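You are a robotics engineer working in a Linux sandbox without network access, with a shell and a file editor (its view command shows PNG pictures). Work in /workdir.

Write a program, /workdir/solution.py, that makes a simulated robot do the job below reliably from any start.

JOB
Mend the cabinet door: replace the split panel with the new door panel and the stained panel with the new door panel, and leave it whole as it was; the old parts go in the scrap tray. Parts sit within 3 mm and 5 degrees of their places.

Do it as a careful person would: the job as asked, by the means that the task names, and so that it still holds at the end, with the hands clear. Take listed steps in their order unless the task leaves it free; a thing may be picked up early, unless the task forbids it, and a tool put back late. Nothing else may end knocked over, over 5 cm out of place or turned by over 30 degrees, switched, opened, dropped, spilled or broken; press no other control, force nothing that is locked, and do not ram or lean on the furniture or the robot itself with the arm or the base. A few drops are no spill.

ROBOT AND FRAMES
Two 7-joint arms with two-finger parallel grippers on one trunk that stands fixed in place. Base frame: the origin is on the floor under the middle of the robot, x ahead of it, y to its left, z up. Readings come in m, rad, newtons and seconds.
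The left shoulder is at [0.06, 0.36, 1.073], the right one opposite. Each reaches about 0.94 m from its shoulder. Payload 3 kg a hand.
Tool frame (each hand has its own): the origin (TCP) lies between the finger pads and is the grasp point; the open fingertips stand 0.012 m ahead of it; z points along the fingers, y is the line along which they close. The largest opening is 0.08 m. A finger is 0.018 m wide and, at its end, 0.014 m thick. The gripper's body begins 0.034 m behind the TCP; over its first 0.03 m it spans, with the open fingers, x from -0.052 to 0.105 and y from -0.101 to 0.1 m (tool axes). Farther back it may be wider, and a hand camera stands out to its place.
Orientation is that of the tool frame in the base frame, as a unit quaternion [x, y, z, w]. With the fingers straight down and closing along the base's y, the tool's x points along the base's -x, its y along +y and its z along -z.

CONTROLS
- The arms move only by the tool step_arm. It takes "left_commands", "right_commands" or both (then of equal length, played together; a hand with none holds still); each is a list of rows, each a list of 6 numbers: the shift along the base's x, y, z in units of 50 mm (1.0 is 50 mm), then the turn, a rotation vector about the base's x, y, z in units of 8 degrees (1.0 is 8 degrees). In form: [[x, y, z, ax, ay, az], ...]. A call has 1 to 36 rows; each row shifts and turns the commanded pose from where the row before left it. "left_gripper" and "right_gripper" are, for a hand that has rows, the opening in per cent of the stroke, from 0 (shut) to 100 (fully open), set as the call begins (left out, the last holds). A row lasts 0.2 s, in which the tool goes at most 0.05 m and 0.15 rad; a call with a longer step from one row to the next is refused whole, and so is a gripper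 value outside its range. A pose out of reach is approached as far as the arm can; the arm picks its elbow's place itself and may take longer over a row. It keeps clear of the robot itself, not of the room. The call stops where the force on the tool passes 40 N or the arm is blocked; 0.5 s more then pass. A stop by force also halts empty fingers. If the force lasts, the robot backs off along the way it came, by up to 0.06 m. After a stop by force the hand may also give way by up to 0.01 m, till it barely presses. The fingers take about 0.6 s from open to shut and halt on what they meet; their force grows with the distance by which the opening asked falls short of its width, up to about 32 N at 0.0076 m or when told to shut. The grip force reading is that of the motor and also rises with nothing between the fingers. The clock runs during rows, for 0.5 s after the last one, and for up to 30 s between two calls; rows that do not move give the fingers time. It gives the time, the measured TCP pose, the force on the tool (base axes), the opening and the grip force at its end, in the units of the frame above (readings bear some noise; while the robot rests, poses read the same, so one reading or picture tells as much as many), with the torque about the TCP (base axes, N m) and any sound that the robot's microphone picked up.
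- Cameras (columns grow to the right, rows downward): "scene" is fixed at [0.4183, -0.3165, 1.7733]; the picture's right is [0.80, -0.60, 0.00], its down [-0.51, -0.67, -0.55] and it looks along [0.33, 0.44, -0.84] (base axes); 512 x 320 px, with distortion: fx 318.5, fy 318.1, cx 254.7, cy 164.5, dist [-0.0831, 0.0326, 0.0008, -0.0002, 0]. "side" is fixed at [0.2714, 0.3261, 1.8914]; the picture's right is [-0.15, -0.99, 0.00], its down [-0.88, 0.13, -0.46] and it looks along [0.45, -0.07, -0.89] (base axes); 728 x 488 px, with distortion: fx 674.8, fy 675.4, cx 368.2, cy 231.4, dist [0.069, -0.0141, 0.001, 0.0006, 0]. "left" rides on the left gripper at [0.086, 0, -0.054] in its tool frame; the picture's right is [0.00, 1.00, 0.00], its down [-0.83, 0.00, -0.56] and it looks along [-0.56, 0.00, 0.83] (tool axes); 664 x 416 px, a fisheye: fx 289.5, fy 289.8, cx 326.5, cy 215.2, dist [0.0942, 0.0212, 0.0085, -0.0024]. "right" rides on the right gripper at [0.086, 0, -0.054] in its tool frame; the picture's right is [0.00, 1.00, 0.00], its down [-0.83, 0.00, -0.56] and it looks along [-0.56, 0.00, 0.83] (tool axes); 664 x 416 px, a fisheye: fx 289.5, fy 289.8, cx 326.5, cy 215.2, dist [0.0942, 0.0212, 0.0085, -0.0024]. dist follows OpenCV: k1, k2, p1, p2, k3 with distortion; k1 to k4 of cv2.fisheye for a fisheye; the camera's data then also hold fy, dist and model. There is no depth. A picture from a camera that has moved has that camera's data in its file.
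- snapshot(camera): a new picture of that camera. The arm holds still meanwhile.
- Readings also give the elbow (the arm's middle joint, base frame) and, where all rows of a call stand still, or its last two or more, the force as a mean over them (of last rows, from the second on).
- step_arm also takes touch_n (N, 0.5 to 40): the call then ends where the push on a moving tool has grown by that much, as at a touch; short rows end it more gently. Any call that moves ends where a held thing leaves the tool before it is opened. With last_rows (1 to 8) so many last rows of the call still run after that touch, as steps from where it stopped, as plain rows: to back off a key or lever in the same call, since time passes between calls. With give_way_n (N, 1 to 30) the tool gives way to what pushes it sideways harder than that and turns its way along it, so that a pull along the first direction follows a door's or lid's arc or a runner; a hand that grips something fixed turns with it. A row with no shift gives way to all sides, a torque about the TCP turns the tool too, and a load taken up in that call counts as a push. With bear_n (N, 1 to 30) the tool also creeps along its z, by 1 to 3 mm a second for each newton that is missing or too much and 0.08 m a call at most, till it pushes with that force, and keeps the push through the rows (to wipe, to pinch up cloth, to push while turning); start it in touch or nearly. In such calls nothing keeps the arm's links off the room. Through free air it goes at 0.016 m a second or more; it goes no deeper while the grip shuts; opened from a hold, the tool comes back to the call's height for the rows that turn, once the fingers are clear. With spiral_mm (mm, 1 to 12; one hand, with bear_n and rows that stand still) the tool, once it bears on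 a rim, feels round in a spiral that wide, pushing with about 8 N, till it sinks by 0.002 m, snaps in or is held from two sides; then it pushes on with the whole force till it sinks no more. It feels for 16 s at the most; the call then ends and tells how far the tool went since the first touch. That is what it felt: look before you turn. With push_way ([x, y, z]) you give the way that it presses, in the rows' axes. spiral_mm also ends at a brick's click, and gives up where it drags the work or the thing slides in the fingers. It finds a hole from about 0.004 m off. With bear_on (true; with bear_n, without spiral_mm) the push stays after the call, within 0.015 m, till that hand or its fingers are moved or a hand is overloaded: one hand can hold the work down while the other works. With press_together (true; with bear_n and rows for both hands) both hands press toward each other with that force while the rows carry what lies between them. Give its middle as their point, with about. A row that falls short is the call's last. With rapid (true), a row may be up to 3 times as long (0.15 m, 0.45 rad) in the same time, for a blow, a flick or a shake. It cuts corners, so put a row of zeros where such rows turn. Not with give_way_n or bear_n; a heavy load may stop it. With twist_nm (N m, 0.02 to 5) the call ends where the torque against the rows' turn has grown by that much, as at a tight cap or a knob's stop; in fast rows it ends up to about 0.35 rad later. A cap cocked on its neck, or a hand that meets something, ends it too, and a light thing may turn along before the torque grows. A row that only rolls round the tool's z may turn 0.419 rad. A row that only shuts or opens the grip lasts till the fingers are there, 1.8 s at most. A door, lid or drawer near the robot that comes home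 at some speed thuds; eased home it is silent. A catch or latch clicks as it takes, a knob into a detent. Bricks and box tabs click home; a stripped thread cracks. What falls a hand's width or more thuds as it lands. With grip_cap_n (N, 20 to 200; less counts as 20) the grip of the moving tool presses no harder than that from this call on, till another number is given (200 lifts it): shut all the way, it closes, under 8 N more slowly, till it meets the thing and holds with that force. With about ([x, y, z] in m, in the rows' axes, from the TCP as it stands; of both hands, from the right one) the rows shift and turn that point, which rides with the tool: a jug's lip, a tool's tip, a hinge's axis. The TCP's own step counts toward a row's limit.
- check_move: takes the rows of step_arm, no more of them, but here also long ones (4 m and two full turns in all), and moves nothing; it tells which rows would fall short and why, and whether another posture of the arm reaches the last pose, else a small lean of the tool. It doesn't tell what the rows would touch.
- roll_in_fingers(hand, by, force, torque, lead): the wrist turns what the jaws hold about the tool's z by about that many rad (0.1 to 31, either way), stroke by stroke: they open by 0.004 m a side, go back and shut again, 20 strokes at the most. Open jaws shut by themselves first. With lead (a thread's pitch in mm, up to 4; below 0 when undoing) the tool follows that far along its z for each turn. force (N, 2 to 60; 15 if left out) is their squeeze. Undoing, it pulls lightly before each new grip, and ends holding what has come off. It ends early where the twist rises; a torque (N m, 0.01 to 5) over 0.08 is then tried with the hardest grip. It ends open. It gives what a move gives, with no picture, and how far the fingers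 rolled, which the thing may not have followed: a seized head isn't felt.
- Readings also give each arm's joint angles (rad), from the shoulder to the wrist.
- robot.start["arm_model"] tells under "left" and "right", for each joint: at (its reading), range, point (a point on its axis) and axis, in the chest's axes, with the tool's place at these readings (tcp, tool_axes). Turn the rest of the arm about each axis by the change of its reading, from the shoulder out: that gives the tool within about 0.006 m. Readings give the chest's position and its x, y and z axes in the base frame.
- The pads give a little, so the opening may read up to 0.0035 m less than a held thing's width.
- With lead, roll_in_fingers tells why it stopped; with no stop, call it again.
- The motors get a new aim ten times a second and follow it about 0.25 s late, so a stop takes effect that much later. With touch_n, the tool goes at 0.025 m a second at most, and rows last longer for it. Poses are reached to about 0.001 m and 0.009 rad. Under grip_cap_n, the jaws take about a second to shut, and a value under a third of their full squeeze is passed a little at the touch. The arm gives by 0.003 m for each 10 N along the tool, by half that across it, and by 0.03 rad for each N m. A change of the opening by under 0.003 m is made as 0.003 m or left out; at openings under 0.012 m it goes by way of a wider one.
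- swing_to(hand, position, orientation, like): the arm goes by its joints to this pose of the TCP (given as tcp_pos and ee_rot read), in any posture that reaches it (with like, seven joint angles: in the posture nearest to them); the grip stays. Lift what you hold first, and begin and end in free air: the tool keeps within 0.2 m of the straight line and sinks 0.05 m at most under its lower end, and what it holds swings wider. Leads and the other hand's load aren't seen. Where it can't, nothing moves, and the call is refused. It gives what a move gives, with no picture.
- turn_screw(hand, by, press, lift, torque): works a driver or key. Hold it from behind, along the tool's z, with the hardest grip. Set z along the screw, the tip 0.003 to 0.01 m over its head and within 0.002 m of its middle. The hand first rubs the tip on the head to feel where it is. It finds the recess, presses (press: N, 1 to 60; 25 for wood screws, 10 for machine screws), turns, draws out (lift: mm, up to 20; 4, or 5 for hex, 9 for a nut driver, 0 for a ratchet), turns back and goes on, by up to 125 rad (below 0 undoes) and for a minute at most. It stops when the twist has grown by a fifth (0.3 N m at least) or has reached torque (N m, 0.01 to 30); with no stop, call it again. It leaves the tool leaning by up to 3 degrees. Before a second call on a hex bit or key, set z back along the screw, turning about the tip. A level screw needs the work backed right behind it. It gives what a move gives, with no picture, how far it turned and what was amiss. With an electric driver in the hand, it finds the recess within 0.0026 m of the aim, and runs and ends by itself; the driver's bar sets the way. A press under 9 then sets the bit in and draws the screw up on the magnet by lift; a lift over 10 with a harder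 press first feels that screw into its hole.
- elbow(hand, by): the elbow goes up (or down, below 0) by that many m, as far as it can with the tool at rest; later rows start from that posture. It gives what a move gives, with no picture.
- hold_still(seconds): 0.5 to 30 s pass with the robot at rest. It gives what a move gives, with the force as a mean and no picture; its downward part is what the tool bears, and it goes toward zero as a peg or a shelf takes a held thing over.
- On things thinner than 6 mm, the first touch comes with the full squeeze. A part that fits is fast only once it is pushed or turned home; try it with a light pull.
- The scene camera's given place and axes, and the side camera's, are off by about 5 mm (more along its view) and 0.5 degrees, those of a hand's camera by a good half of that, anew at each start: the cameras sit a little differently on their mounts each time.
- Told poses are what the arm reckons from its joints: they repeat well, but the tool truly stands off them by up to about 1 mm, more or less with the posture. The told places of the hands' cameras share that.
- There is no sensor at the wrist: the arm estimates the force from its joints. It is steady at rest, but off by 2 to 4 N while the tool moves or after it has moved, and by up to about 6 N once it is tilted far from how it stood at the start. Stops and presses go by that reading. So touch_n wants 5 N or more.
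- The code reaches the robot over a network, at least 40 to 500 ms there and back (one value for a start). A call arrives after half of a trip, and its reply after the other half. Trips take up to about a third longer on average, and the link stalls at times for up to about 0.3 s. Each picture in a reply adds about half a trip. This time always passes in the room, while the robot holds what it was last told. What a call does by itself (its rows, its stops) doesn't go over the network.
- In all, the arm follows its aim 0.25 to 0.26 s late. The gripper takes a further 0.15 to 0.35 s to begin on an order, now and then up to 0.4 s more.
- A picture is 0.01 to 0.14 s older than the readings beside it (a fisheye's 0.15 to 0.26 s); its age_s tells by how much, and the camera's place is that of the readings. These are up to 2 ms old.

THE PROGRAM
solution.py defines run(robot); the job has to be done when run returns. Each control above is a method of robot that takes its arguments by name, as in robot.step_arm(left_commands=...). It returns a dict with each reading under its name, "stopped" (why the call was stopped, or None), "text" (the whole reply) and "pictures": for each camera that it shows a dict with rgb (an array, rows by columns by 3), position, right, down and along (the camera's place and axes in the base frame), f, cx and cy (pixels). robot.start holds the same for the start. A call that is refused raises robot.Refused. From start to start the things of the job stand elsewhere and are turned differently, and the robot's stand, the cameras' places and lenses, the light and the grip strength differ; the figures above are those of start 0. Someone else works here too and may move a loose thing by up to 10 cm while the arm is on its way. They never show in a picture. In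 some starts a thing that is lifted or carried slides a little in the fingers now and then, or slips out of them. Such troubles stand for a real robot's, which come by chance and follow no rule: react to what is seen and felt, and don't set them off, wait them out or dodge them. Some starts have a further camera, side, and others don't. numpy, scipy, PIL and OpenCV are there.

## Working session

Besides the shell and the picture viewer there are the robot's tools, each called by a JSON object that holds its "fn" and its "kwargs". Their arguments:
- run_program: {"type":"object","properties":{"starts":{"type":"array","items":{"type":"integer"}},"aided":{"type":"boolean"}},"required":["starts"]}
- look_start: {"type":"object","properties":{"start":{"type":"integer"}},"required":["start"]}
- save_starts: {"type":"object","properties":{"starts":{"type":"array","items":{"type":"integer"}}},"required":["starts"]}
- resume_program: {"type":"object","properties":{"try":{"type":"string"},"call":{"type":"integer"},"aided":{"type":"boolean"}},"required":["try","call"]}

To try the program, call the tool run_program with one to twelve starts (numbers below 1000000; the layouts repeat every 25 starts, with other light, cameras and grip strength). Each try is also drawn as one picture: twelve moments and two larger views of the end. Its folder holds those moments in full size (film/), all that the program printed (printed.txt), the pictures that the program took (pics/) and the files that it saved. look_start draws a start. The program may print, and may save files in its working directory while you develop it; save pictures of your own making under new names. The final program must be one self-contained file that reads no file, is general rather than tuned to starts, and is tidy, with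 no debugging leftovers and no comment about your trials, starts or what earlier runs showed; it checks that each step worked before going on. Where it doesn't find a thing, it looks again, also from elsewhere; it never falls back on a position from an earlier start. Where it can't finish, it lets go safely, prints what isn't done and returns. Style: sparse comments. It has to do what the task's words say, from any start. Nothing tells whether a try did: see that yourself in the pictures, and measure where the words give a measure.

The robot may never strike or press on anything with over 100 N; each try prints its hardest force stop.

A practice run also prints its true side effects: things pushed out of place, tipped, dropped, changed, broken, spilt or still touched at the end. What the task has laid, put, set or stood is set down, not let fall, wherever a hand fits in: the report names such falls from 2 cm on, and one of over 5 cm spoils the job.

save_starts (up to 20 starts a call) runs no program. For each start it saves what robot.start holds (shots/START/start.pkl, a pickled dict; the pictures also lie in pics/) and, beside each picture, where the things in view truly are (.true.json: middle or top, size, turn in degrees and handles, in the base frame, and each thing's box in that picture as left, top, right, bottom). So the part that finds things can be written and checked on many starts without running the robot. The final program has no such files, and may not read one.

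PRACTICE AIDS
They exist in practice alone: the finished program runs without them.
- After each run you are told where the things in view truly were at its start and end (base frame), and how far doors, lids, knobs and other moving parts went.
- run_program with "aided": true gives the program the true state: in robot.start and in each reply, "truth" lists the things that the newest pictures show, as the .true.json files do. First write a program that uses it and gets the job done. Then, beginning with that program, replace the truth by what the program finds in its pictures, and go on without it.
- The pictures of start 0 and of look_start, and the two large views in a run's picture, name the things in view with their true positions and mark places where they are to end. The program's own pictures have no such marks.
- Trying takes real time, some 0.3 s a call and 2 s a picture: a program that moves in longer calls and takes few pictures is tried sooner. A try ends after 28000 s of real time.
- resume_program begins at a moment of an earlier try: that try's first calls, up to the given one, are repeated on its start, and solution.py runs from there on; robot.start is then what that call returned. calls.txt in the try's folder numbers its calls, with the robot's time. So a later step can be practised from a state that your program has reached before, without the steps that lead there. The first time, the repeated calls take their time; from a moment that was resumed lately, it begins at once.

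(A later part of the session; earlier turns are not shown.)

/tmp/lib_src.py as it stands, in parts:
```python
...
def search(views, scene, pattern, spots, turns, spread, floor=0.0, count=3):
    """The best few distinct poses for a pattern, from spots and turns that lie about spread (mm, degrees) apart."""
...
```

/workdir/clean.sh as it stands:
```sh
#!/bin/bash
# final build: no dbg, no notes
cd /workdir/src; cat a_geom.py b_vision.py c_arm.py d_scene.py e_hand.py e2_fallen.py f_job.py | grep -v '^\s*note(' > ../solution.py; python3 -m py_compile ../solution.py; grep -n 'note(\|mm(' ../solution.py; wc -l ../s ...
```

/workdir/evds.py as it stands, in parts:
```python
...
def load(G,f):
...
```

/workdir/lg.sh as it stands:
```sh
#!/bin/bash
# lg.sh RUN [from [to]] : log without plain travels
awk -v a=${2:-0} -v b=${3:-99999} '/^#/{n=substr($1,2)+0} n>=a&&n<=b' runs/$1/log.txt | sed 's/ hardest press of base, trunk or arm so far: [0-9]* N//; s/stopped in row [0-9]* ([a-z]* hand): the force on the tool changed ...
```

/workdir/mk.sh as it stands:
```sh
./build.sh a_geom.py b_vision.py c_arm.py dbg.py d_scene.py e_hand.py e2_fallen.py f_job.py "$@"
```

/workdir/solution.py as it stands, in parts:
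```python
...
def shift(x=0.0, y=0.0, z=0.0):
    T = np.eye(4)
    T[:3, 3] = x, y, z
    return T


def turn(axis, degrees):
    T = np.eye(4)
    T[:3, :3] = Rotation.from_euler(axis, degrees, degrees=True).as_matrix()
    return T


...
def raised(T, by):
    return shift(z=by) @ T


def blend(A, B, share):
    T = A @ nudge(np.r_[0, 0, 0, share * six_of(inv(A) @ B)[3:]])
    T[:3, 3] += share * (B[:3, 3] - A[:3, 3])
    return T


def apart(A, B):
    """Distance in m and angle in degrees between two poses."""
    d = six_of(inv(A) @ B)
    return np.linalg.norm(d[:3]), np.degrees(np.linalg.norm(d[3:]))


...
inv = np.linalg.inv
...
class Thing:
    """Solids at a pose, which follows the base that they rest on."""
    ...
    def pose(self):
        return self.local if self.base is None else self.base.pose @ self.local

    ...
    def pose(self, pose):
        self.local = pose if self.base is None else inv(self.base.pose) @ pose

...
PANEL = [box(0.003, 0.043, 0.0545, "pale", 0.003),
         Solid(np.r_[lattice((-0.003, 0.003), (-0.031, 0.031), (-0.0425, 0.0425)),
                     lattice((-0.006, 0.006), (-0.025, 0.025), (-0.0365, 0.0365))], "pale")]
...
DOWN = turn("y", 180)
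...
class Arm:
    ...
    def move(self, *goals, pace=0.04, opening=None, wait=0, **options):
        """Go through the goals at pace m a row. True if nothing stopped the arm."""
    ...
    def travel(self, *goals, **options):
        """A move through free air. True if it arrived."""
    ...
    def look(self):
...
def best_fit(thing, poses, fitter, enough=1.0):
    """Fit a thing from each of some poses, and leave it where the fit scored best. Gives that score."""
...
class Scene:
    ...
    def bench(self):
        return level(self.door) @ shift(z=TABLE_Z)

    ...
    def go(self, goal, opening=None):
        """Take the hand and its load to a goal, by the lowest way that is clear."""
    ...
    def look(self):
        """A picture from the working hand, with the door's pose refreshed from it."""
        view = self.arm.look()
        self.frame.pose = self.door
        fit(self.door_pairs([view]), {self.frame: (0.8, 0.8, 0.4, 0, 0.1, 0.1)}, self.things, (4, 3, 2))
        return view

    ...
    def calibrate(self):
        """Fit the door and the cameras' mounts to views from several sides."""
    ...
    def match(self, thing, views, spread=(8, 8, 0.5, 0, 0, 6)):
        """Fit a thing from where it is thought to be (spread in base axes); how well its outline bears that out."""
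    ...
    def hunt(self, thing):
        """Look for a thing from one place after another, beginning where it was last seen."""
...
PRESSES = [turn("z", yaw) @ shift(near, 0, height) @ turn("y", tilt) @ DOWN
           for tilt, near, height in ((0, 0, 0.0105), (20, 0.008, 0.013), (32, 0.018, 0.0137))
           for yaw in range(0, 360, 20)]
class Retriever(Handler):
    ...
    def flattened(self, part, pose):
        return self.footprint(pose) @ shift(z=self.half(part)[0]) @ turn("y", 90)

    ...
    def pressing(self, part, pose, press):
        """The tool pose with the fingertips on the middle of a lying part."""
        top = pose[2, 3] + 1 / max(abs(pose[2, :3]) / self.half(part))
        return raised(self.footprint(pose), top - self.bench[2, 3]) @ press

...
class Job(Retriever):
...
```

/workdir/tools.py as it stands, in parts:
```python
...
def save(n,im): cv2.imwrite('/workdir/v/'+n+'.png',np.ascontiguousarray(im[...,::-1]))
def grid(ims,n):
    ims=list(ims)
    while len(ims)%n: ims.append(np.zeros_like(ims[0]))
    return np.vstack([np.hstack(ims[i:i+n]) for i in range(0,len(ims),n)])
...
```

{"fn": "resume_program", "kwargs": {"try": "083_start158", "call": 229}}

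```text
start 158: the program ran to its end; ended at 851 s after 50 calls; force stops 0; side effects: door stained is still touched; picture: runs/084_start158/film.png
truly, at the start (base frame, m): door rail middle [0.71, 0.24, 0.911], turned -90.0 degrees; door panel middle [0.792, 0.558, 0.802], turned -111.0 degrees; door panel middle [0.848, 0.536, 0.802], turned -111.0 degrees; door panel middle [0.71, 0.139, 0.841], turned -90.0 degrees; walnut peg middle [0.7, 0.399, 0.911], turned -90.0 degrees; walnut peg middle [0.7, 0.081, 0.911], turned -90.0 degrees; split panel middle [0.71, 0.341, 0.841], turned -90.0 degrees; stained panel middle [0.71, 0.24, 0.841], turned -90.0 degrees; scrap tray inside top [0.732, -0.105, 0.746], turned -77.0 degrees; panelled door frame middle [0.71, 0.24, 0.842], turned -90.0 degrees
truly, at the end (base frame, m): door rail middle [0.71, 0.241, 0.911], turned -90.0 degrees; door panel middle [0.709, 0.341, 0.841], turned -90.0 degrees; door panel middle [0.71, 0.24, 0.841], turned -90.0 degrees; door panel middle [0.71, 0.139, 0.841], turned -90.0 degrees; walnut peg middle [0.7, 0.399, 0.911], turned -90.0 degrees; walnut peg middle [0.7, 0.081, 0.911], turned -89.0 degrees; split panel middle [0.753, -0.1, 0.752], turned 99.0 degrees; stained panel middle [0.568, 0.616, 0.857], turned -71.0 degrees; scrap tray inside top [0.732, -0.105, 0.746], turned -77.0 degrees; panel stand middle [0.819, 0.547, 0.764], turned -111.0 degrees; panelled door frame middle [0.71, 0.24, 0.842], turned -90.0 degrees
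```

```bash
cd /workdir && ./lg.sh 084_start158 14 60; grep -c . runs/084_start158/log.txt; grep -h "drag" runs/0[4-8]*/log.txt | grep "^#" | grep -i "stopped" | grep -v "changed by" | cut -c1-260 | head -20
```

```text
locate pale 3 0.97 [669.6 621.2 745. -65.5 74.4 63.5]
locate drag left 11 11 [ -0. 0. -10.5 0. 0. 0. ] [669.6 621.2 739.7 0. 0. 83.1] [569.6 621.2 739.7 0. 0. 23.1]
#25 790s travel<drag<retrieve l [0.6701, 0.6213, 0.7768] F [1.7, 1.0, 0.7] g 0.04
#26 793s drag<retrieve<pick l [0.6709, 0.6218, 0.7649] F [0.9, 0.0, 1.2] g 0.04 TOUCH
#27 800s drag<retrieve<pick l [0.5708, 0.6211, 0.7646] F [4.3, 1.5, 8.7] g 0.04
#28 802s travel<drag<retrieve l [0.5688, 0.6214, 0.8097] F [-0.2, 0.4, -0.3] g 0.04
#29 803s travel<drag<retrieve l [0.571, 0.6209, 0.8151] F [0.2, 0.4, 0.7] g 0.04
locate drag left 2 2 [ -0. 0. -10.5 0. 0. 0. ] [581.8 616.2 739.7 0. 0. 35.8] [571.8 616.2 739.7 0. 0. 20.8]
#33 809s travel<drag<retrieve l [0.5825, 0.6155, 0.7768] F [0.5, 0.0, 0.1] g 0.04
#34 812s drag<retrieve<pick l [0.5828, 0.6157, 0.7648] F [0.4, 0.0, -0.3] g 0.04 TOUCH
#35 814s drag<retrieve<pick l [0.5747, 0.6165, 0.7646] F [3.1, -0.9, 10.7] g 0.04
#36 816s travel<drag<retrieve l [0.5715, 0.6163, 0.8089] F [0.7, 0.2, 0.1] g 0.04
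#37 818s travel<drag<retrieve l [0.5752, 0.6172, 0.815] F [0.0, -0.4, -0.1] g 0.04
locate drag left 2 2 [ -0. 0. -10.5 0. 0. 0. ] [575.8 616.3 739.7 0. 0. 26.2] [565.8 616.3 739.7 0. 0. 11.2]
#41 823s travel<drag<retrieve l [0.5757, 0.6156, 0.777] F [1.0, 1.0, 2.3] g 0.04
#42 826s drag<retrieve<pick l [0.5759, 0.6167, 0.7648] F [1.3, 1.0, 1.1] g 0.04 TOUCH
#43 828s drag<retrieve<pick l [0.567, 0.6156, 0.7647] F [0.9, -0.4, 9.8] g 0.04
#44 830s travel<drag<retrieve l [0.5658, 0.6158, 0.8098] F [0.5, 1.0, -0.3] g 0.04
#45 832s travel<drag<retrieve l [0.567, 0.6154, 0.8147] F [-0.1, 0.0, -0.4] g 0.04
locate brink left 20 [534.1 617. 746.7 -71.2 66.2 -66.2] [ 0. 12. -32.5 11.8 11.8 -89.4]
#48 845s take_at_brink<retrieve<pick l [0.5342, 0.6165, 0.7462] F [-2.3, -3.2, 1.1] g 0.034
#49 847s grip<take_at_brink<retrieve l [0.534, 0.6164, 0.7468] F [-3.2, -3.4, 3.4] g 0.0116
#50 851s shove<take_at_brink<retrieve l [0.534, 0.6163, 0.8576] F [-1.2, -2.6, 0.1] g 0.0116
41
#110 303s move:609<drag:1290<retrieve:1425 l [0.6147, 0.4747, 0.771] F [-0.7, 0.2, 3.8] g 0.0397 stopped in row 6 (left hand): the force on the tool passed its limit at 40 N (the readings are from after the 
#90 226s move:609<drag:1290<retrieve:1425 l [0.6369, 0.3758, 0.7946] F [4.6, -4.6, -0.6] g 0.0395 stopped in row 9 (left hand): the force on the tool passed its limit at 43 N (the readings are from after the 
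#205 494s move:609<drag:1289<retrieve:1426 l [0.6094, 0.3192, 0.7704] F [0.0, 0.8, -0.4] g 0.0395 stopped in row 5 (left hand): the force on the tool passed its limit at 40 N (the readings are from after the 
#384 1187s move:609<drag:1289<retrieve:1426 l [0.6017, 0.3131, 0.7682] F [-3.5, -0.7, 0.4] g 0.0395 stopped in row 9 (left hand): the force on the tool passed its limit at 50 N (the readings are from after the 
#226 560s move:609<drag:1289<retrieve:1426 l [0.6002, 0.1053, 0.765] F [-0.5, 0.5, 3.4] g 0.0398 stopped in row 10 (left hand): the force on the tool passed its limit at 40 N (the readings are from after the
#209 602s move:612<drag:1317<retrieve:1454 l [0.5873, 0.0871, 0.7548] F [-0.4, -0.5, 1.0] g 0.0116 stopped in row 15 (left hand): the force on the tool passed its limit at 40 N (the readings are from after the
#308 712s move:610<drag:1316<retrieve:1453 l [0.62, 0.2141, 0.7701] F [0.4, 0.4, -0.1] g 0.0395 stopped in row 9 (left hand): the force on the tool passed its limit at 40 N (the readings are from after the 
#479 1176s move:610<drag:1321<retrieve:1458 l [0.5812, 0.295, 0.7648] F [0.4, -0.3, 2.3] g 0.0402 stopped in row 3 (left hand): the force on the tool passed its limit at 40 N (the readings are from after the 
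#157 392s drag:1377<retrieve:1514<pick:1519 l [0.6357, 0.2874, 0.8295] F [0.0, 1.3, -0.3] g 0.0119 stopped in row 8 (left hand): the force on the tool passed its limit at 40 N (the readings are from after the 
#231 596s move:639<drag:1378<retrieve:1506 l [0.6056, 0.293, 0.7694] F [-0.6, 0.6, 0.8] g 0.0402 stopped in row 12 (left hand): the force on the tool passed its limit at 40 N (the readings are from after the
#229 569s move:639<drag:1378<retrieve:1506 l [0.6277, 0.3498, 0.7716] F [0.9, -1.7, -0.1] g 0.04 stopped in row 6 (left hand): the force on the tool passed its limit at 40 N (the readings are from after the 
#262 678s move:647<drag:1422<retrieve:1556 l [0.5762, 0.2768, 0.7642] F [0.1, 0.5, -0.1] g 0.0397 stopped in row 8 (left hand): the force on the tool passed its limit at 40 N (the readings are from after the 
#271 876s move:647<drag:1422<retrieve:1556 l [0.5755, 0.1553, 0.7639] F [-0.8, -0.2, -0.3] g 0.0399 stopped in row 1 (left hand): the force on the tool passed its limit at 40 N (the readings are from after the 
#231 662s move:647<drag:1422<retrieve:1556 l [0.579, 0.2741, 0.7662] F [-0.3, -0.9, 1.0] g 0.04 stopped in row 14 (left hand): the force on the tool passed its limit at 40 N (the readings are from after the
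#226 560s move:647<drag:1422<retrieve:1556 l [0.6249, 0.1999, 0.7731] F [-2.1, -0.2, -0.8] g 0.04 stopped in row 4 (left hand): the force on the tool passed its limit at 40 N (the readings are from after the 
```

```bash
cd /workdir && cat > ex/drag158.py <<'E'

def run(robot):
    J = Job(robot); arm = J.arm
    arm.travel(raised(arm.aim, 0.2))
    J.calibrate()
    J.tray.pose = shift(.732, -.105, J.bench[2, 3]) @ turn("z", 13)
    J.stand.pose = shift(.82, .547, J.bench[2, 3]) @ turn("z", -21)
    J.things += [J.tray, J.stand]
    J.recognise = lambda *a: 1.0
    p = Thing(PANEL, shift(.7, .55, .746) @ turn("y", 90))
    J.panels[1] = p
    J.hunt(p)
    for k, mode in enumerate([0, 0, .003, .003, .004, .004, .002, .002] * 3):
        p.pose = J.flattened(p, p.pose)
        press = min(PRESSES[:18], key=lambda T: apart(J.pressing(p, p.pose, T), DOWN)[1])
        first = J.pressing(p, p.pose, press)
        J.go(raised(first, 0.05), 0.04)
        arm.travel(raised(first, 0.015), pace=0.01)
        arm.move(raised(first, -0.006), pace=0.002, touch_n=7)
        goal = shift(*np.array([(0.62, 0.58), (0.68, 0.62)][k % 2]) - first[:2, 3]) @ first
        pivot = shift(*goal[:3, 3]); goal = pivot @ turn("z", (25, -25)[k % 2]) @ inv(pivot) @ goal
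        before, under, z = p.pose, inv(arm.pose), arm.aim[2, 3]
        if mode:
            ok = arm.move(*[raised(T, z - mode - T[2, 3]) for T in (first, goal)], pace=0.004, wait=2)
        else:
            ok = arm.move(*[raised(T, z - T[2, 3]) for T in 3 * [first] + [goal]], pace=0.006, wait=1, bear_n=10, push_way=[0, 0, -1])
        f = arm.force; after, arm.aim = J.flattened(p, arm.pose @ under @ before), arm.pose
        dz = arm.pose[2, 3] - z
        arm.travel(raised(arm.aim, 0.05), pace=0.01)
        v = J.look(); lag = [blend(after, before, l) for l in (0, .15, .3, .6, 1)]
        s = best_fit(p, lag, lambda: J.match(p, [v], (8, 8, 2, 3, 3, 8)), 0.75)
        print(mode, ok, f, round(dz * 1000, 1), round(s, 2), np.round(apart(after, p.pose), 4))
E
./mk.sh && cat ex/drag158.py >> solution.py
```

```text
(no output)
```

{"fn": "resume_program", "kwargs": {"try": "083_start158", "call": 229}}

```text
start 158: the program ran to its end; ended at 1129 s after 190 calls; force stops 0; side effects: none; picture: runs/085_start158/film.png
truly, at the start (base frame, m): door rail middle [0.71, 0.24, 0.911], turned -90.0 degrees; door panel middle [0.792, 0.558, 0.802], turned -111.0 degrees; door panel middle [0.848, 0.536, 0.802], turned -111.0 degrees; door panel middle [0.71, 0.139, 0.841], turned -90.0 degrees; walnut peg middle [0.7, 0.399, 0.911], turned -90.0 degrees; walnut peg middle [0.7, 0.081, 0.911], turned -90.0 degrees; split panel middle [0.71, 0.341, 0.841], turned -90.0 degrees; stained panel middle [0.71, 0.24, 0.841], turned -90.0 degrees; scrap tray inside top [0.732, -0.105, 0.746], turned -77.0 degrees; panelled door frame middle [0.71, 0.24, 0.842], turned -90.0 degrees
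truly, at the end (base frame, m): door rail middle [0.71, 0.241, 0.911], turned -90.0 degrees; door panel middle [0.709, 0.341, 0.841], turned -90.0 degrees; door panel middle [0.71, 0.24, 0.841], turned -90.0 degrees; door panel middle [0.71, 0.139, 0.841], turned -90.0 degrees; walnut peg middle [0.7, 0.399, 0.911], turned -90.0 degrees; walnut peg middle [0.7, 0.081, 0.911], turned -89.0 degrees; split panel middle [0.753, -0.1, 0.752], turned 99.0 degrees; stained panel middle [0.659, 0.608, 0.746], turned 2.0 degrees; scrap tray inside top [0.732, -0.105, 0.746], turned -77.0 degrees; panel stand middle [0.819, 0.547, 0.764], turned -111.0 degrees; panelled door frame middle [0.71, 0.24, 0.842], turned -90.0 degrees
0 True [-1.3  1.4 11.4] -0.2 0.93 [0.0073 2.8188]
0 True [-0.4 -0.5  9.3] 0.0 0.92 [0.0043 1.0883]
0.003 True [ 2.8 -0.3  7.3] -0.3 0.92 [0.0217 9.1121]
0.003 True [-0.2 -0.3  7.5] -0.1 0.79 [0.016  8.5289]
0.004 True [4.2 1.7 8.1] -0.3 0.93 [0.0127 6.6931]
0.004 True [-1.2  0.3  8.6] 0.2 0.85 [0.016  7.3604]
0.002 True [2.9 1.2 4.9] -0.2 0.93 [ 0.0203 10.8633]
0.002 True [-1.5 -0.8  4.8] -0.1 0.91 [0.0187 9.6268]
0 True [3.1 1.5 8.9] -0.3 0.92 [0.0022 2.9485]
0 True [-3.3  0.1 12.3] 0.1 0.88 [0.0072 7.9501]
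0.003 True [2.  2.6 7.1] -0.5 0.92 [0.0092 3.6754]
0.003 True [-0.9 -1.3  8.5] 0.1 0.93 [0.0143 6.8165]
0.004 True [1.9 1.  7. ] -0.1 0.92 [0.0069 8.5808]
0.004 True [-0.4 -1.6 10.9] 0.3 0.91 [0.0168 8.4715]
0.002 True [1.4 0.  4.9] -0.1 0.93 [0.0157 9.6   ]
0.002 True [-1.6 -0.2  6.7] 0.1 0.92 [0.0165 7.923 ]
0 True [4.1 2.  9.4] -0.1 0.92 [0.0038 4.0401]
0 True [-0.2 -1.2  9.1] -0.4 0.91 [0.003  0.8817]
0.003 True [1.7 2.3 5.1] -0.2 0.93 [0.0195 6.5184]
0.003 True [-1.1 -1.6  8.1] -0.1 0.92 [0.0157 8.1743]
0.004 True [1.2 2.3 6.9] -0.2 0.93 [0.0074 0.5194]
0.004 True [-1.5 -0.3  9.9] -0.1 0.92 [0.015  8.3487]
0.002 True [1.9 2.1 4.8] -0.3 0.92 [0.0079 7.5937]
0.002 True [-0.8 -0.6  5.1] -0.2 0.93 [0.0227 7.1588]
```

```bash
cd /workdir && cat runs/085_start158/printed.txt; grep "^#" runs/085_start158/log.txt | grep "passed its limit" | cut -c1-200
```

```text
0 True [-1.3  1.4 11.4] -0.2 0.93 [0.0073 2.8188]
0 True [-0.4 -0.5  9.3] 0.0 0.92 [0.0043 1.0883]
0.003 True [ 2.8 -0.3  7.3] -0.3 0.92 [0.0217 9.1121]
0.003 True [-0.2 -0.3  7.5] -0.1 0.79 [0.016  8.5289]
0.004 True [4.2 1.7 8.1] -0.3 0.93 [0.0127 6.6931]
0.004 True [-1.2  0.3  8.6] 0.2 0.85 [0.016  7.3604]
0.002 True [2.9 1.2 4.9] -0.2 0.93 [ 0.0203 10.8633]
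0.002 True [-1.5 -0.8  4.8] -0.1 0.91 [0.0187 9.6268]
0 True [3.1 1.5 8.9] -0.3 0.92 [0.0022 2.9485]
0 True [-3.3  0.1 12.3] 0.1 0.88 [0.0072 7.9501]
0.003 True [2.  2.6 7.1] -0.5 0.92 [0.0092 3.6754]
0.003 True [-0.9 -1.3  8.5] 0.1 0.93 [0.0143 6.8165]
0.004 True [1.9 1.  7. ] -0.1 0.92 [0.0069 8.5808]
0.004 True [-0.4 -1.6 10.9] 0.3 0.91 [0.0168 8.4715]
0.002 True [1.4 0.  4.9] -0.1 0.93 [0.0157 9.6   ]
0.002 True [-1.6 -0.2  6.7] 0.1 0.92 [0.0165 7.923 ]
0 True [4.1 2.  9.4] -0.1 0.92 [0.0038 4.0401]
0 True [-0.2 -1.2  9.1] -0.4 0.91 [0.003  0.8817]
0.003 True [1.7 2.3 5.1] -0.2 0.93 [0.0195 6.5184]
0.003 True [-1.1 -1.6  8.1] -0.1 0.92 [0.0157 8.1743]
0.004 True [1.2 2.3 6.9] -0.2 0.93 [0.0074 0.5194]
0.004 True [-1.5 -0.3  9.9] -0.1 0.92 [0.015  8.3487]
0.002 True [1.9 2.1 4.8] -0.3 0.92 [0.0079 7.5937]
0.002 True [-0.8 -0.6  5.1] -0.2 0.93 [0.0227 7.1588]
```

```bash
cd /workdir && python3 - <<'E'
import glob,pickle,re
n=0;st=[]
for f in sorted(glob.glob('runs/0[5-8]*/log.txt')):
    L=open(f).read().split('\n')
    if not any('locate drag' in l for l in L): continue
    es=[]
    with open(f[:-3]+'pkl','rb') as h:
        while True:
            try: e=pickle.load(h)
            except EOFError: break
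            e.pop('pictures',None); es.append(e)
    for p,e in zip(es,es[1:]):
        if e['args'].get('bear_n')==10 and p['args'].get('touch_n'):
            n+=1; h='right' if 'right_commands' in e['args'] else 'left'
            if e['stopped']: st.append((f[5:-8],re.search(r'row (\d+)',e['text']).group(1),len(e['args'][h+'_commands']),p[h+'_tcp_pos'][2],p[h+'_contact_force'],e[h+'_tcp_pos'][2],e[h+'_finger_gap'],bool(p['stopped']),str(e['stopped'])[-60:][:40]))
print(n,len(st))
for s in st: print(*s[:-1])
E
```

```text
130 14
053_start10 6 25 0.771 [-0.6, -0.2, 2.9] 0.771 0.0397 True
053_start12 9 27 0.7918 [1.7, 1.0, 2.6] 0.7946 0.0395 True
054_start12 5 24 0.7723 [-0.9, 0.1, 0.9] 0.7704 0.0395 True
054_start12 9 35 0.77 [0.8, 0.9, 2.0] 0.7682 0.0395 True
054_start13 10 25 0.7694 [-1.6, -0.5, 1.4] 0.765 0.0398 True
058_start14 9 10 0.7715 [0.4, 0.9, 0.1] 0.7701 0.0395 True
059_start13 3 3 0.7688 [0.1, -0.3, 0.1] 0.7648 0.0402 True
070_start122 8 13 0.8383 [-0.1, 2.0, -1.0] 0.8295 0.0119 True
076_start15 12 14 0.7756 [0.6, 1.9, 1.3] 0.7694 0.0402 True
076_start19 6 10 0.7749 [0.7, -0.3, 0.4] 0.7716 0.04 True
080_start19 8 10 0.7689 [0.2, -0.1, -0.3] 0.7642 0.0397 True
080_start4 1 9 0.7638 [-0.9, 1.0, 0.3] 0.7639 0.0399 True
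080_start5 14 14 0.7724 [0.0, 0.0, 1.7] 0.7662 0.04 True
080_start9 4 14 0.778 [-1.1, 0.7, 0.3] 0.7731 0.04 False
```

```bash
cd /workdir && ./clean.sh && cmp solution.py bak/v5d/final_solution.py && echo same; python3 - <<'E'
from tools import *
import glob,json,cv2
fs=sorted(glob.glob('runs/083_start157/pics/*.png'))
ims=[]
for f in fs[-6:]:
    im=cv2.imread(f)[:,:,::-1]
    im=np.ascontiguousarray(cv2.resize(im[::-1,::-1],None,fx=.75,fy=.75,interpolation=cv2.INTER_AREA))
    cv2.putText(im,f.split('/')[-1][:-4],(4,14),0,.5,(255,255,0),1); ims.append(im)
save('a',grid(ims,3))
E
```

```text
1892 ../solution.py
same
```

View /workdir/v/a.png

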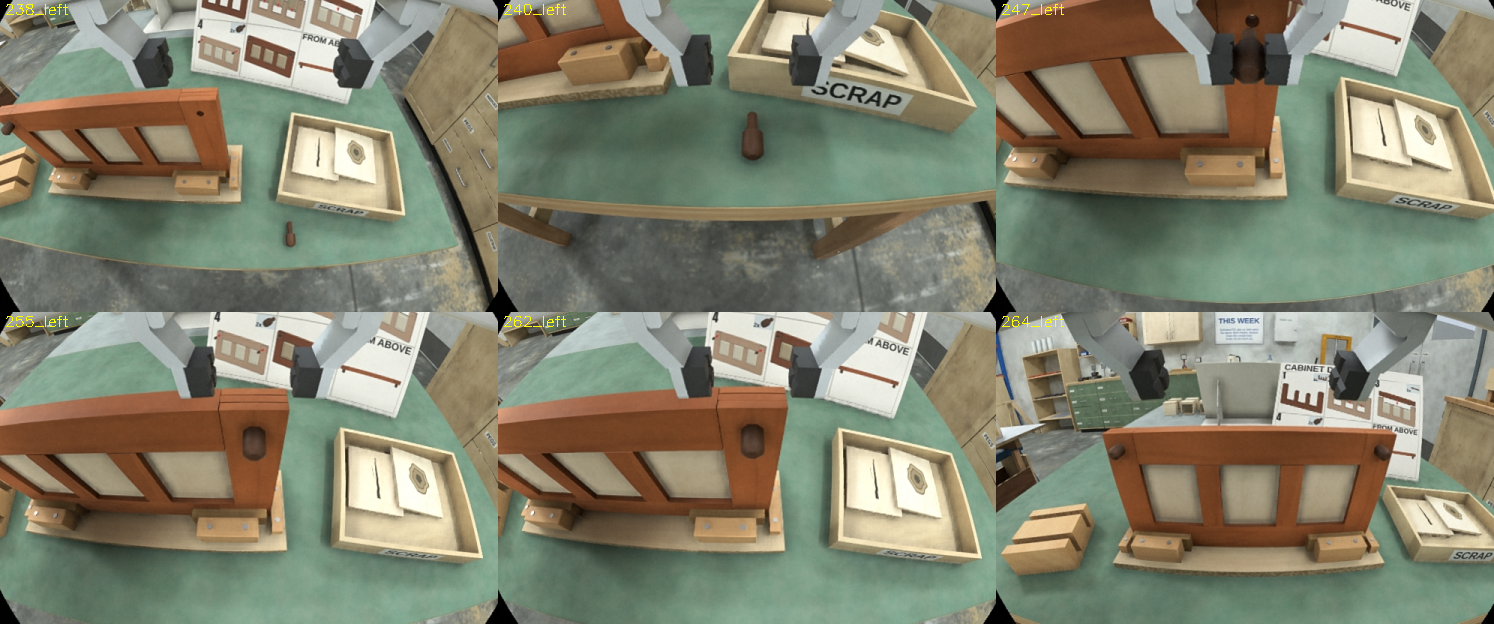

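```bash
cd /workdir && cat src/a_geom.py; python3 -m pyflakes solution.py 2>/dev/null | head; grep -n "open(\|pickle\|truth\|__import__\|print(" solution.py
```

```text
"""Mend the panelled cabinet door.

The left arm draws the pegs, lifts the top rail off, swaps the damaged panels and closes
the door again. The right hand serves as a second camera, and fetches an old panel that has
fallen on its side of the bench. Every part is located by fitting its outline to the hand
cameras' pictures.
"""
from contextlib import suppress
from heapq import heappop, heappush
from itertools import product, takewhile

import cv2
import numpy as np
from scipy.ndimage import minimum_filter
from scipy.spatial import ConvexHull
from scipy.spatial.transform import Rotation


class Trouble(Exception):
    """A step that cannot be carried out."""


class Miss(Trouble):
    """A step that went wrong and may be tried again."""


# ---------------------------------------------------------------- geometry

def shift(x=0.0, y=0.0, z=0.0):
    T = np.eye(4)
    T[:3, 3] = x, y, z
    return T


def turn(axis, degrees):
    T = np.eye(4)
    T[:3, :3] = Rotation.from_euler(axis, degrees, degrees=True).as_matrix()
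    return T


def nudge(six):
    T = shift(*six[:3])
    T[:3, :3] = Rotation.from_rotvec(six[3:]).as_matrix()
    return T


def six_of(T):
    return np.r_[T[:3, 3], Rotation.from_matrix(T[:3, :3]).as_rotvec()]


def carry(T, points):
    return np.asarray(points, float) @ T[:3, :3].T + T[:3, 3]


def unit(v):
    return v / (np.linalg.norm(v, axis=-1, keepdims=True) + 1e-12)


def level(T):
    """The nearest pose whose z points straight up."""
    return shift(*T[:3, 3]) @ turn("z", np.degrees(np.arctan2(T[1, 0] - T[0, 1], T[0, 0] + T[1, 1])))


def raised(T, by):
    return shift(z=by) @ T


def blend(A, B, share):
    T = A @ nudge(np.r_[0, 0, 0, share * six_of(inv(A) @ B)[3:]])
    T[:3, 3] += share * (B[:3, 3] - A[:3, 3])
    return T


def apart(A, B):
    """Distance in m and angle in degrees between two poses."""
    d = six_of(inv(A) @ B)
    return np.linalg.norm(d[:3]), np.degrees(np.linalg.norm(d[3:]))


def wiggle(start, goal, first, second):
    """Poses from start to goal, three times round an ellipse with the two given half axes."""
    turns = np.linspace(0, 6 * np.pi, 23)[1:-1]
    return [shift(*np.cos(a) * np.array(first) + np.sin(a) * np.array(second)) @ blend(start, goal, a / (6 * np.pi))
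            for a in turns] + [goal]


def lattice(*axes):
    return np.array(list(product(*[np.atleast_1d(a) for a in axes])), float)


inv = np.linalg.inv


class Solid:
    """A convex body of one colour."""

    def __init__(self, corners, colour, spacing=0.004):
        self.corners, self.colour = np.asarray(corners, float), colour
        hull = ConvexHull(self.corners)
        self.planes = np.unique(hull.equations.round(7), axis=0)
        self.middle = self.corners.mean(0)
        self.radius = np.linalg.norm(self.corners - self.middle, axis=1).max()
        rows = []
        for i, others in enumerate(hull.neighbors):
            for j in others[others > i]:
                m, n = hull.equations[[i, j], :3]
                if m @ n < 0.9999:
                    a, b = self.corners[np.intersect1d(hull.simplices[i], hull.simplices[j])]
                    count = int(np.ceil(np.linalg.norm(b - a) / spacing))
                    rows += [[a + (b - a) * (k + 0.5) / count, unit(b - a), m, n] for k in range(count)]
        self.edges = np.array(rows)

    def outside(self, points):
        return (points @ self.planes[:, :3].T + self.planes[:, 3]).max(-1)

    def hit(self, origin, rays):
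        slope = rays @ self.planes[:, :3].T
        t = -(self.planes[:, :3] @ origin + self.planes[:, 3]) / np.where(slope == 0, 1e-12, slope)
        enter = np.where(slope < 0, t, 0).max(1)
        return np.where((0 < enter) & (enter < np.where(slope >= 0, t, np.inf).min(1)), enter, np.inf)


def box(x, y, z, colour, spacing=0.004):
    spans = [(-s, s) if np.isscalar(s) else s for s in (x, y, z)]
    return Solid(lattice(*spans), colour, spacing)


def lathe(profile, colour):
    angles = np.arange(12) * np.pi / 6 + np.pi / 12
    return Solid([(x, r * np.cos(a), r * np.sin(a)) for x, r in profile for a in angles], colour, 0.002)


class Thing:
    """Solids at a pose, which follows the base that they rest on."""

    def __init__(self, solids, local, base=None):
        self.solids, self.local, self.base = solids, local, base

    @property
    def pose(self):
        return self.local if self.base is None else self.base.pose @ self.local

    @pose.setter
    def pose(self, pose):
        self.local = pose if self.base is None else inv(self.base.pose) @ pose

    def rest_on(self, base):
        self.base, self.pose = base, self.pose

    def points(self):
        return carry(self.pose, np.concatenate([s.corners for s in self.solids]))


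def room(movers, things):
    """The narrowest gap between two groups of things, up to 5 cm."""
    least = 0.05
    for a, b in product(movers, things):
        into_b = inv(b.pose) @ a.pose
        for s, t in product(a.solids, b.solids):
            if (t.outside(carry(into_b, s.middle)) - s.radius < least
                    and s.outside(carry(inv(into_b), t.middle)) - t.radius < least):
                least = min(least, t.outside(carry(into_b, s.edges[:, 0])).min(),
                            s.outside(carry(inv(into_b), t.edges[:, 0])).min())
    return least


def gaps(things, points):
    """How far each point lies outside some things."""
    return np.min([s.outside(carry(inv(t.pose), points)) for t in things for s in t.solids], 0)


def room_among(things, points):
    return gaps(things, points).min(initial=0.05)


# The parts' own axes: x through the door (away from the robot), y along it, z up.
SIDES = (1, -1)
PITCH = 0.1013
TABLE_Z = -0.102
RAIL_SEAT = shift(z=0.069)
PANEL_SEATS = [shift(0, k * PITCH, -0.0005) for k in (1, 0, -1)]
PEG_SEATS = [shift(-0.0105, s * 0.159, 0.069) for s in SIDES]
PANEL_HALF = np.array([0.006, 0.043, 0.0545])
RAIL_HALF = np.array([0.0105, 0.18, 0.0205])
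PEG_REST = 0.0074

CHEEKS = [(0.0035, 0.0105), (-0.0105, -0.0035)]
FRAME = ([box(c, (s * 0.138, s * 0.18), (-0.09, 0.0893), "red") for c in CHEEKS for s in SIDES]
         + [box(c, (s * 0.0367, s * 0.0647), (-0.048, 0.0473), "red") for c in CHEEKS for s in SIDES]
         + [box(c, 0.138, (-0.09, -0.048), "red") for c in CHEEKS]
         + [box(0.0035, (s * 0.145, s * 0.18), (-0.09, 0.048), "red") for s in SIDES]
         + [box(0.0033, (s * 0.0437, s * 0.0577), (-0.054, 0.0533), "red") for s in SIDES]
         + [box(0.0035, 0.145, (-0.09, -0.055), "red")])
JIG = ([box(0.052, 0.2, (TABLE_Z, -0.09), "jig", 0.01)]
       + [box(0.048, (s * 0.095, s * 0.2), (-0.09, -0.06), "jig", 0.01) for s in SIDES])
RAIL = ([box(0.0105, 0.138, 0.0205, "red")]
        + [box(0.0033, (s * 0.145, s * 0.18), 0.0205, "red", 0.003) for s in SIDES]
        + [box(0.0033, 0.145, (-0.014, 0.0205), "red")])
PANEL = [box(0.003, 0.043, 0.0545, "pale", 0.003),
         Solid(np.r_[lattice((-0.003, 0.003), (-0.031, 0.031), (-0.0425, 0.0425)),
                     lattice((-0.006, 0.006), (-0.025, 0.025), (-0.0365, 0.0365))], "pale")]
PEG = [lathe([(-0.0195, 0.0044), (-0.0155, 0.0077), (-0.0007, 0.0077), (0, 0.007)], "brown"),
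       lathe([(0, 0.004), (0.0185, 0.004), (0.0205, 0.003)], "brown")]
STAND = [box(x, 0.055, (0, 0.048), "tan") for x in ((-0.055, -0.037), 0.023, (0.037, 0.055))]
STAND_SEATS = [shift(x, 0, 0.0625) for x in (-0.03, 0.03)]
TRAY = ([box((s * 0.082, s * 0.09), 0.108, (0, 0.035), "tray") for s in SIDES]
        + [box(0.09, (s * 0.1, s * 0.108), (0, 0.035), "tray") for s in SIDES]
        + [box(0.09, 0.108, (0, 0.006), "tray")])
TRAY_FLOOR = 0.006
BENCH_EDGE = -0.16
BENCH = [box((BENCH_EDGE, 0.4), 0.8, (-0.05, 0), "bench", 0.02)]

PAD_X, PAD_Z = (-0.0095, 0.0085), (-0.0045, 0.0104)
FINGERS = [[box(PAD_X, (0, s * 0.0092), PAD_Z, "black", 0.002),
            box(PAD_X, (s * 0.0092, s * 0.0145), PAD_Z, "metal"),
            Solid(np.r_[lattice(PAD_X, (s * 0.0092, s * 0.0145), PAD_Z[0]),
                        lattice((-0.0125, 0.0125), (s * 0.018, s * 0.03), -0.034)], "metal")] for s in SIDES]
PALM = [box(0.026, 0.102, (-0.105, -0.034), "metal", 0.008),
        box((-0.052, -0.026), 0.02, (-0.085, -0.044), "metal", 0.008),
        box((0.074, 0.107), 0.014, (-0.085, -0.045), "metal", 0.008),
        box((0.026, 0.074), 0.008, (-0.1, -0.066), "metal", 0.008),
        box(0.048, 0.048, (-0.26, -0.1), "metal", 0.01)]
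# The wrist's axes: x towards the shoulder, z away from the hand.
WRIST = [Solid([(x, y, z) for x, z in ((-0.045, -0.049), (0.11, -0.049), (0.2, 0), (0.2, 0.09), (-0.045, 0.06))
                for y in (-0.06, 0.13)], "metal", 0.02)]
DOWN = turn("y", 180)
CAMERA = shift(0.0862, 0, -0.0541) @ turn("y", -34.25) @ turn("z", 90)


def hand_things(tool, gap):
    return [Thing(f, tool @ shift(y=s * gap / 2)) for f, s in zip(FINGERS, SIDES)] + [Thing(PALM, tool)]


def cast(origin, rays, things):
    """Range and colour of the first solid that each ray meets."""
    ranges, colours = np.full(len(rays), np.inf), np.full(len(rays), "", "U8")
    for thing in things:
        back = inv(thing.pose)
        start, local = carry(back, origin), rays @ back[:3, :3].T
        for solid in thing.solids:
            towards = solid.middle - start
            near = np.flatnonzero(towards @ towards - (local @ towards) ** 2 < solid.radius ** 2)
            t = solid.hit(start, local[near])
            first = t < ranges[near]
            ranges[near[first]], colours[near[first]] = t[first], solid.colour
    return ranges, colours
1309:    def footprint(self, pose):
1315:        return self.footprint(pose) @ shift(z=self.half(part)[0]) @ turn("y", 90)
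1344:        return raised(self.footprint(pose), top - self.bench[2, 3]) @ press
1496:            hovers = [self.footprint(rail.pose) @ shift(0, end * 0.13, z) @ T @ DOWN
1888:            print(f"Stopped because {trouble}. Not done: {', '.join(step[0] for step in steps)}.")
```

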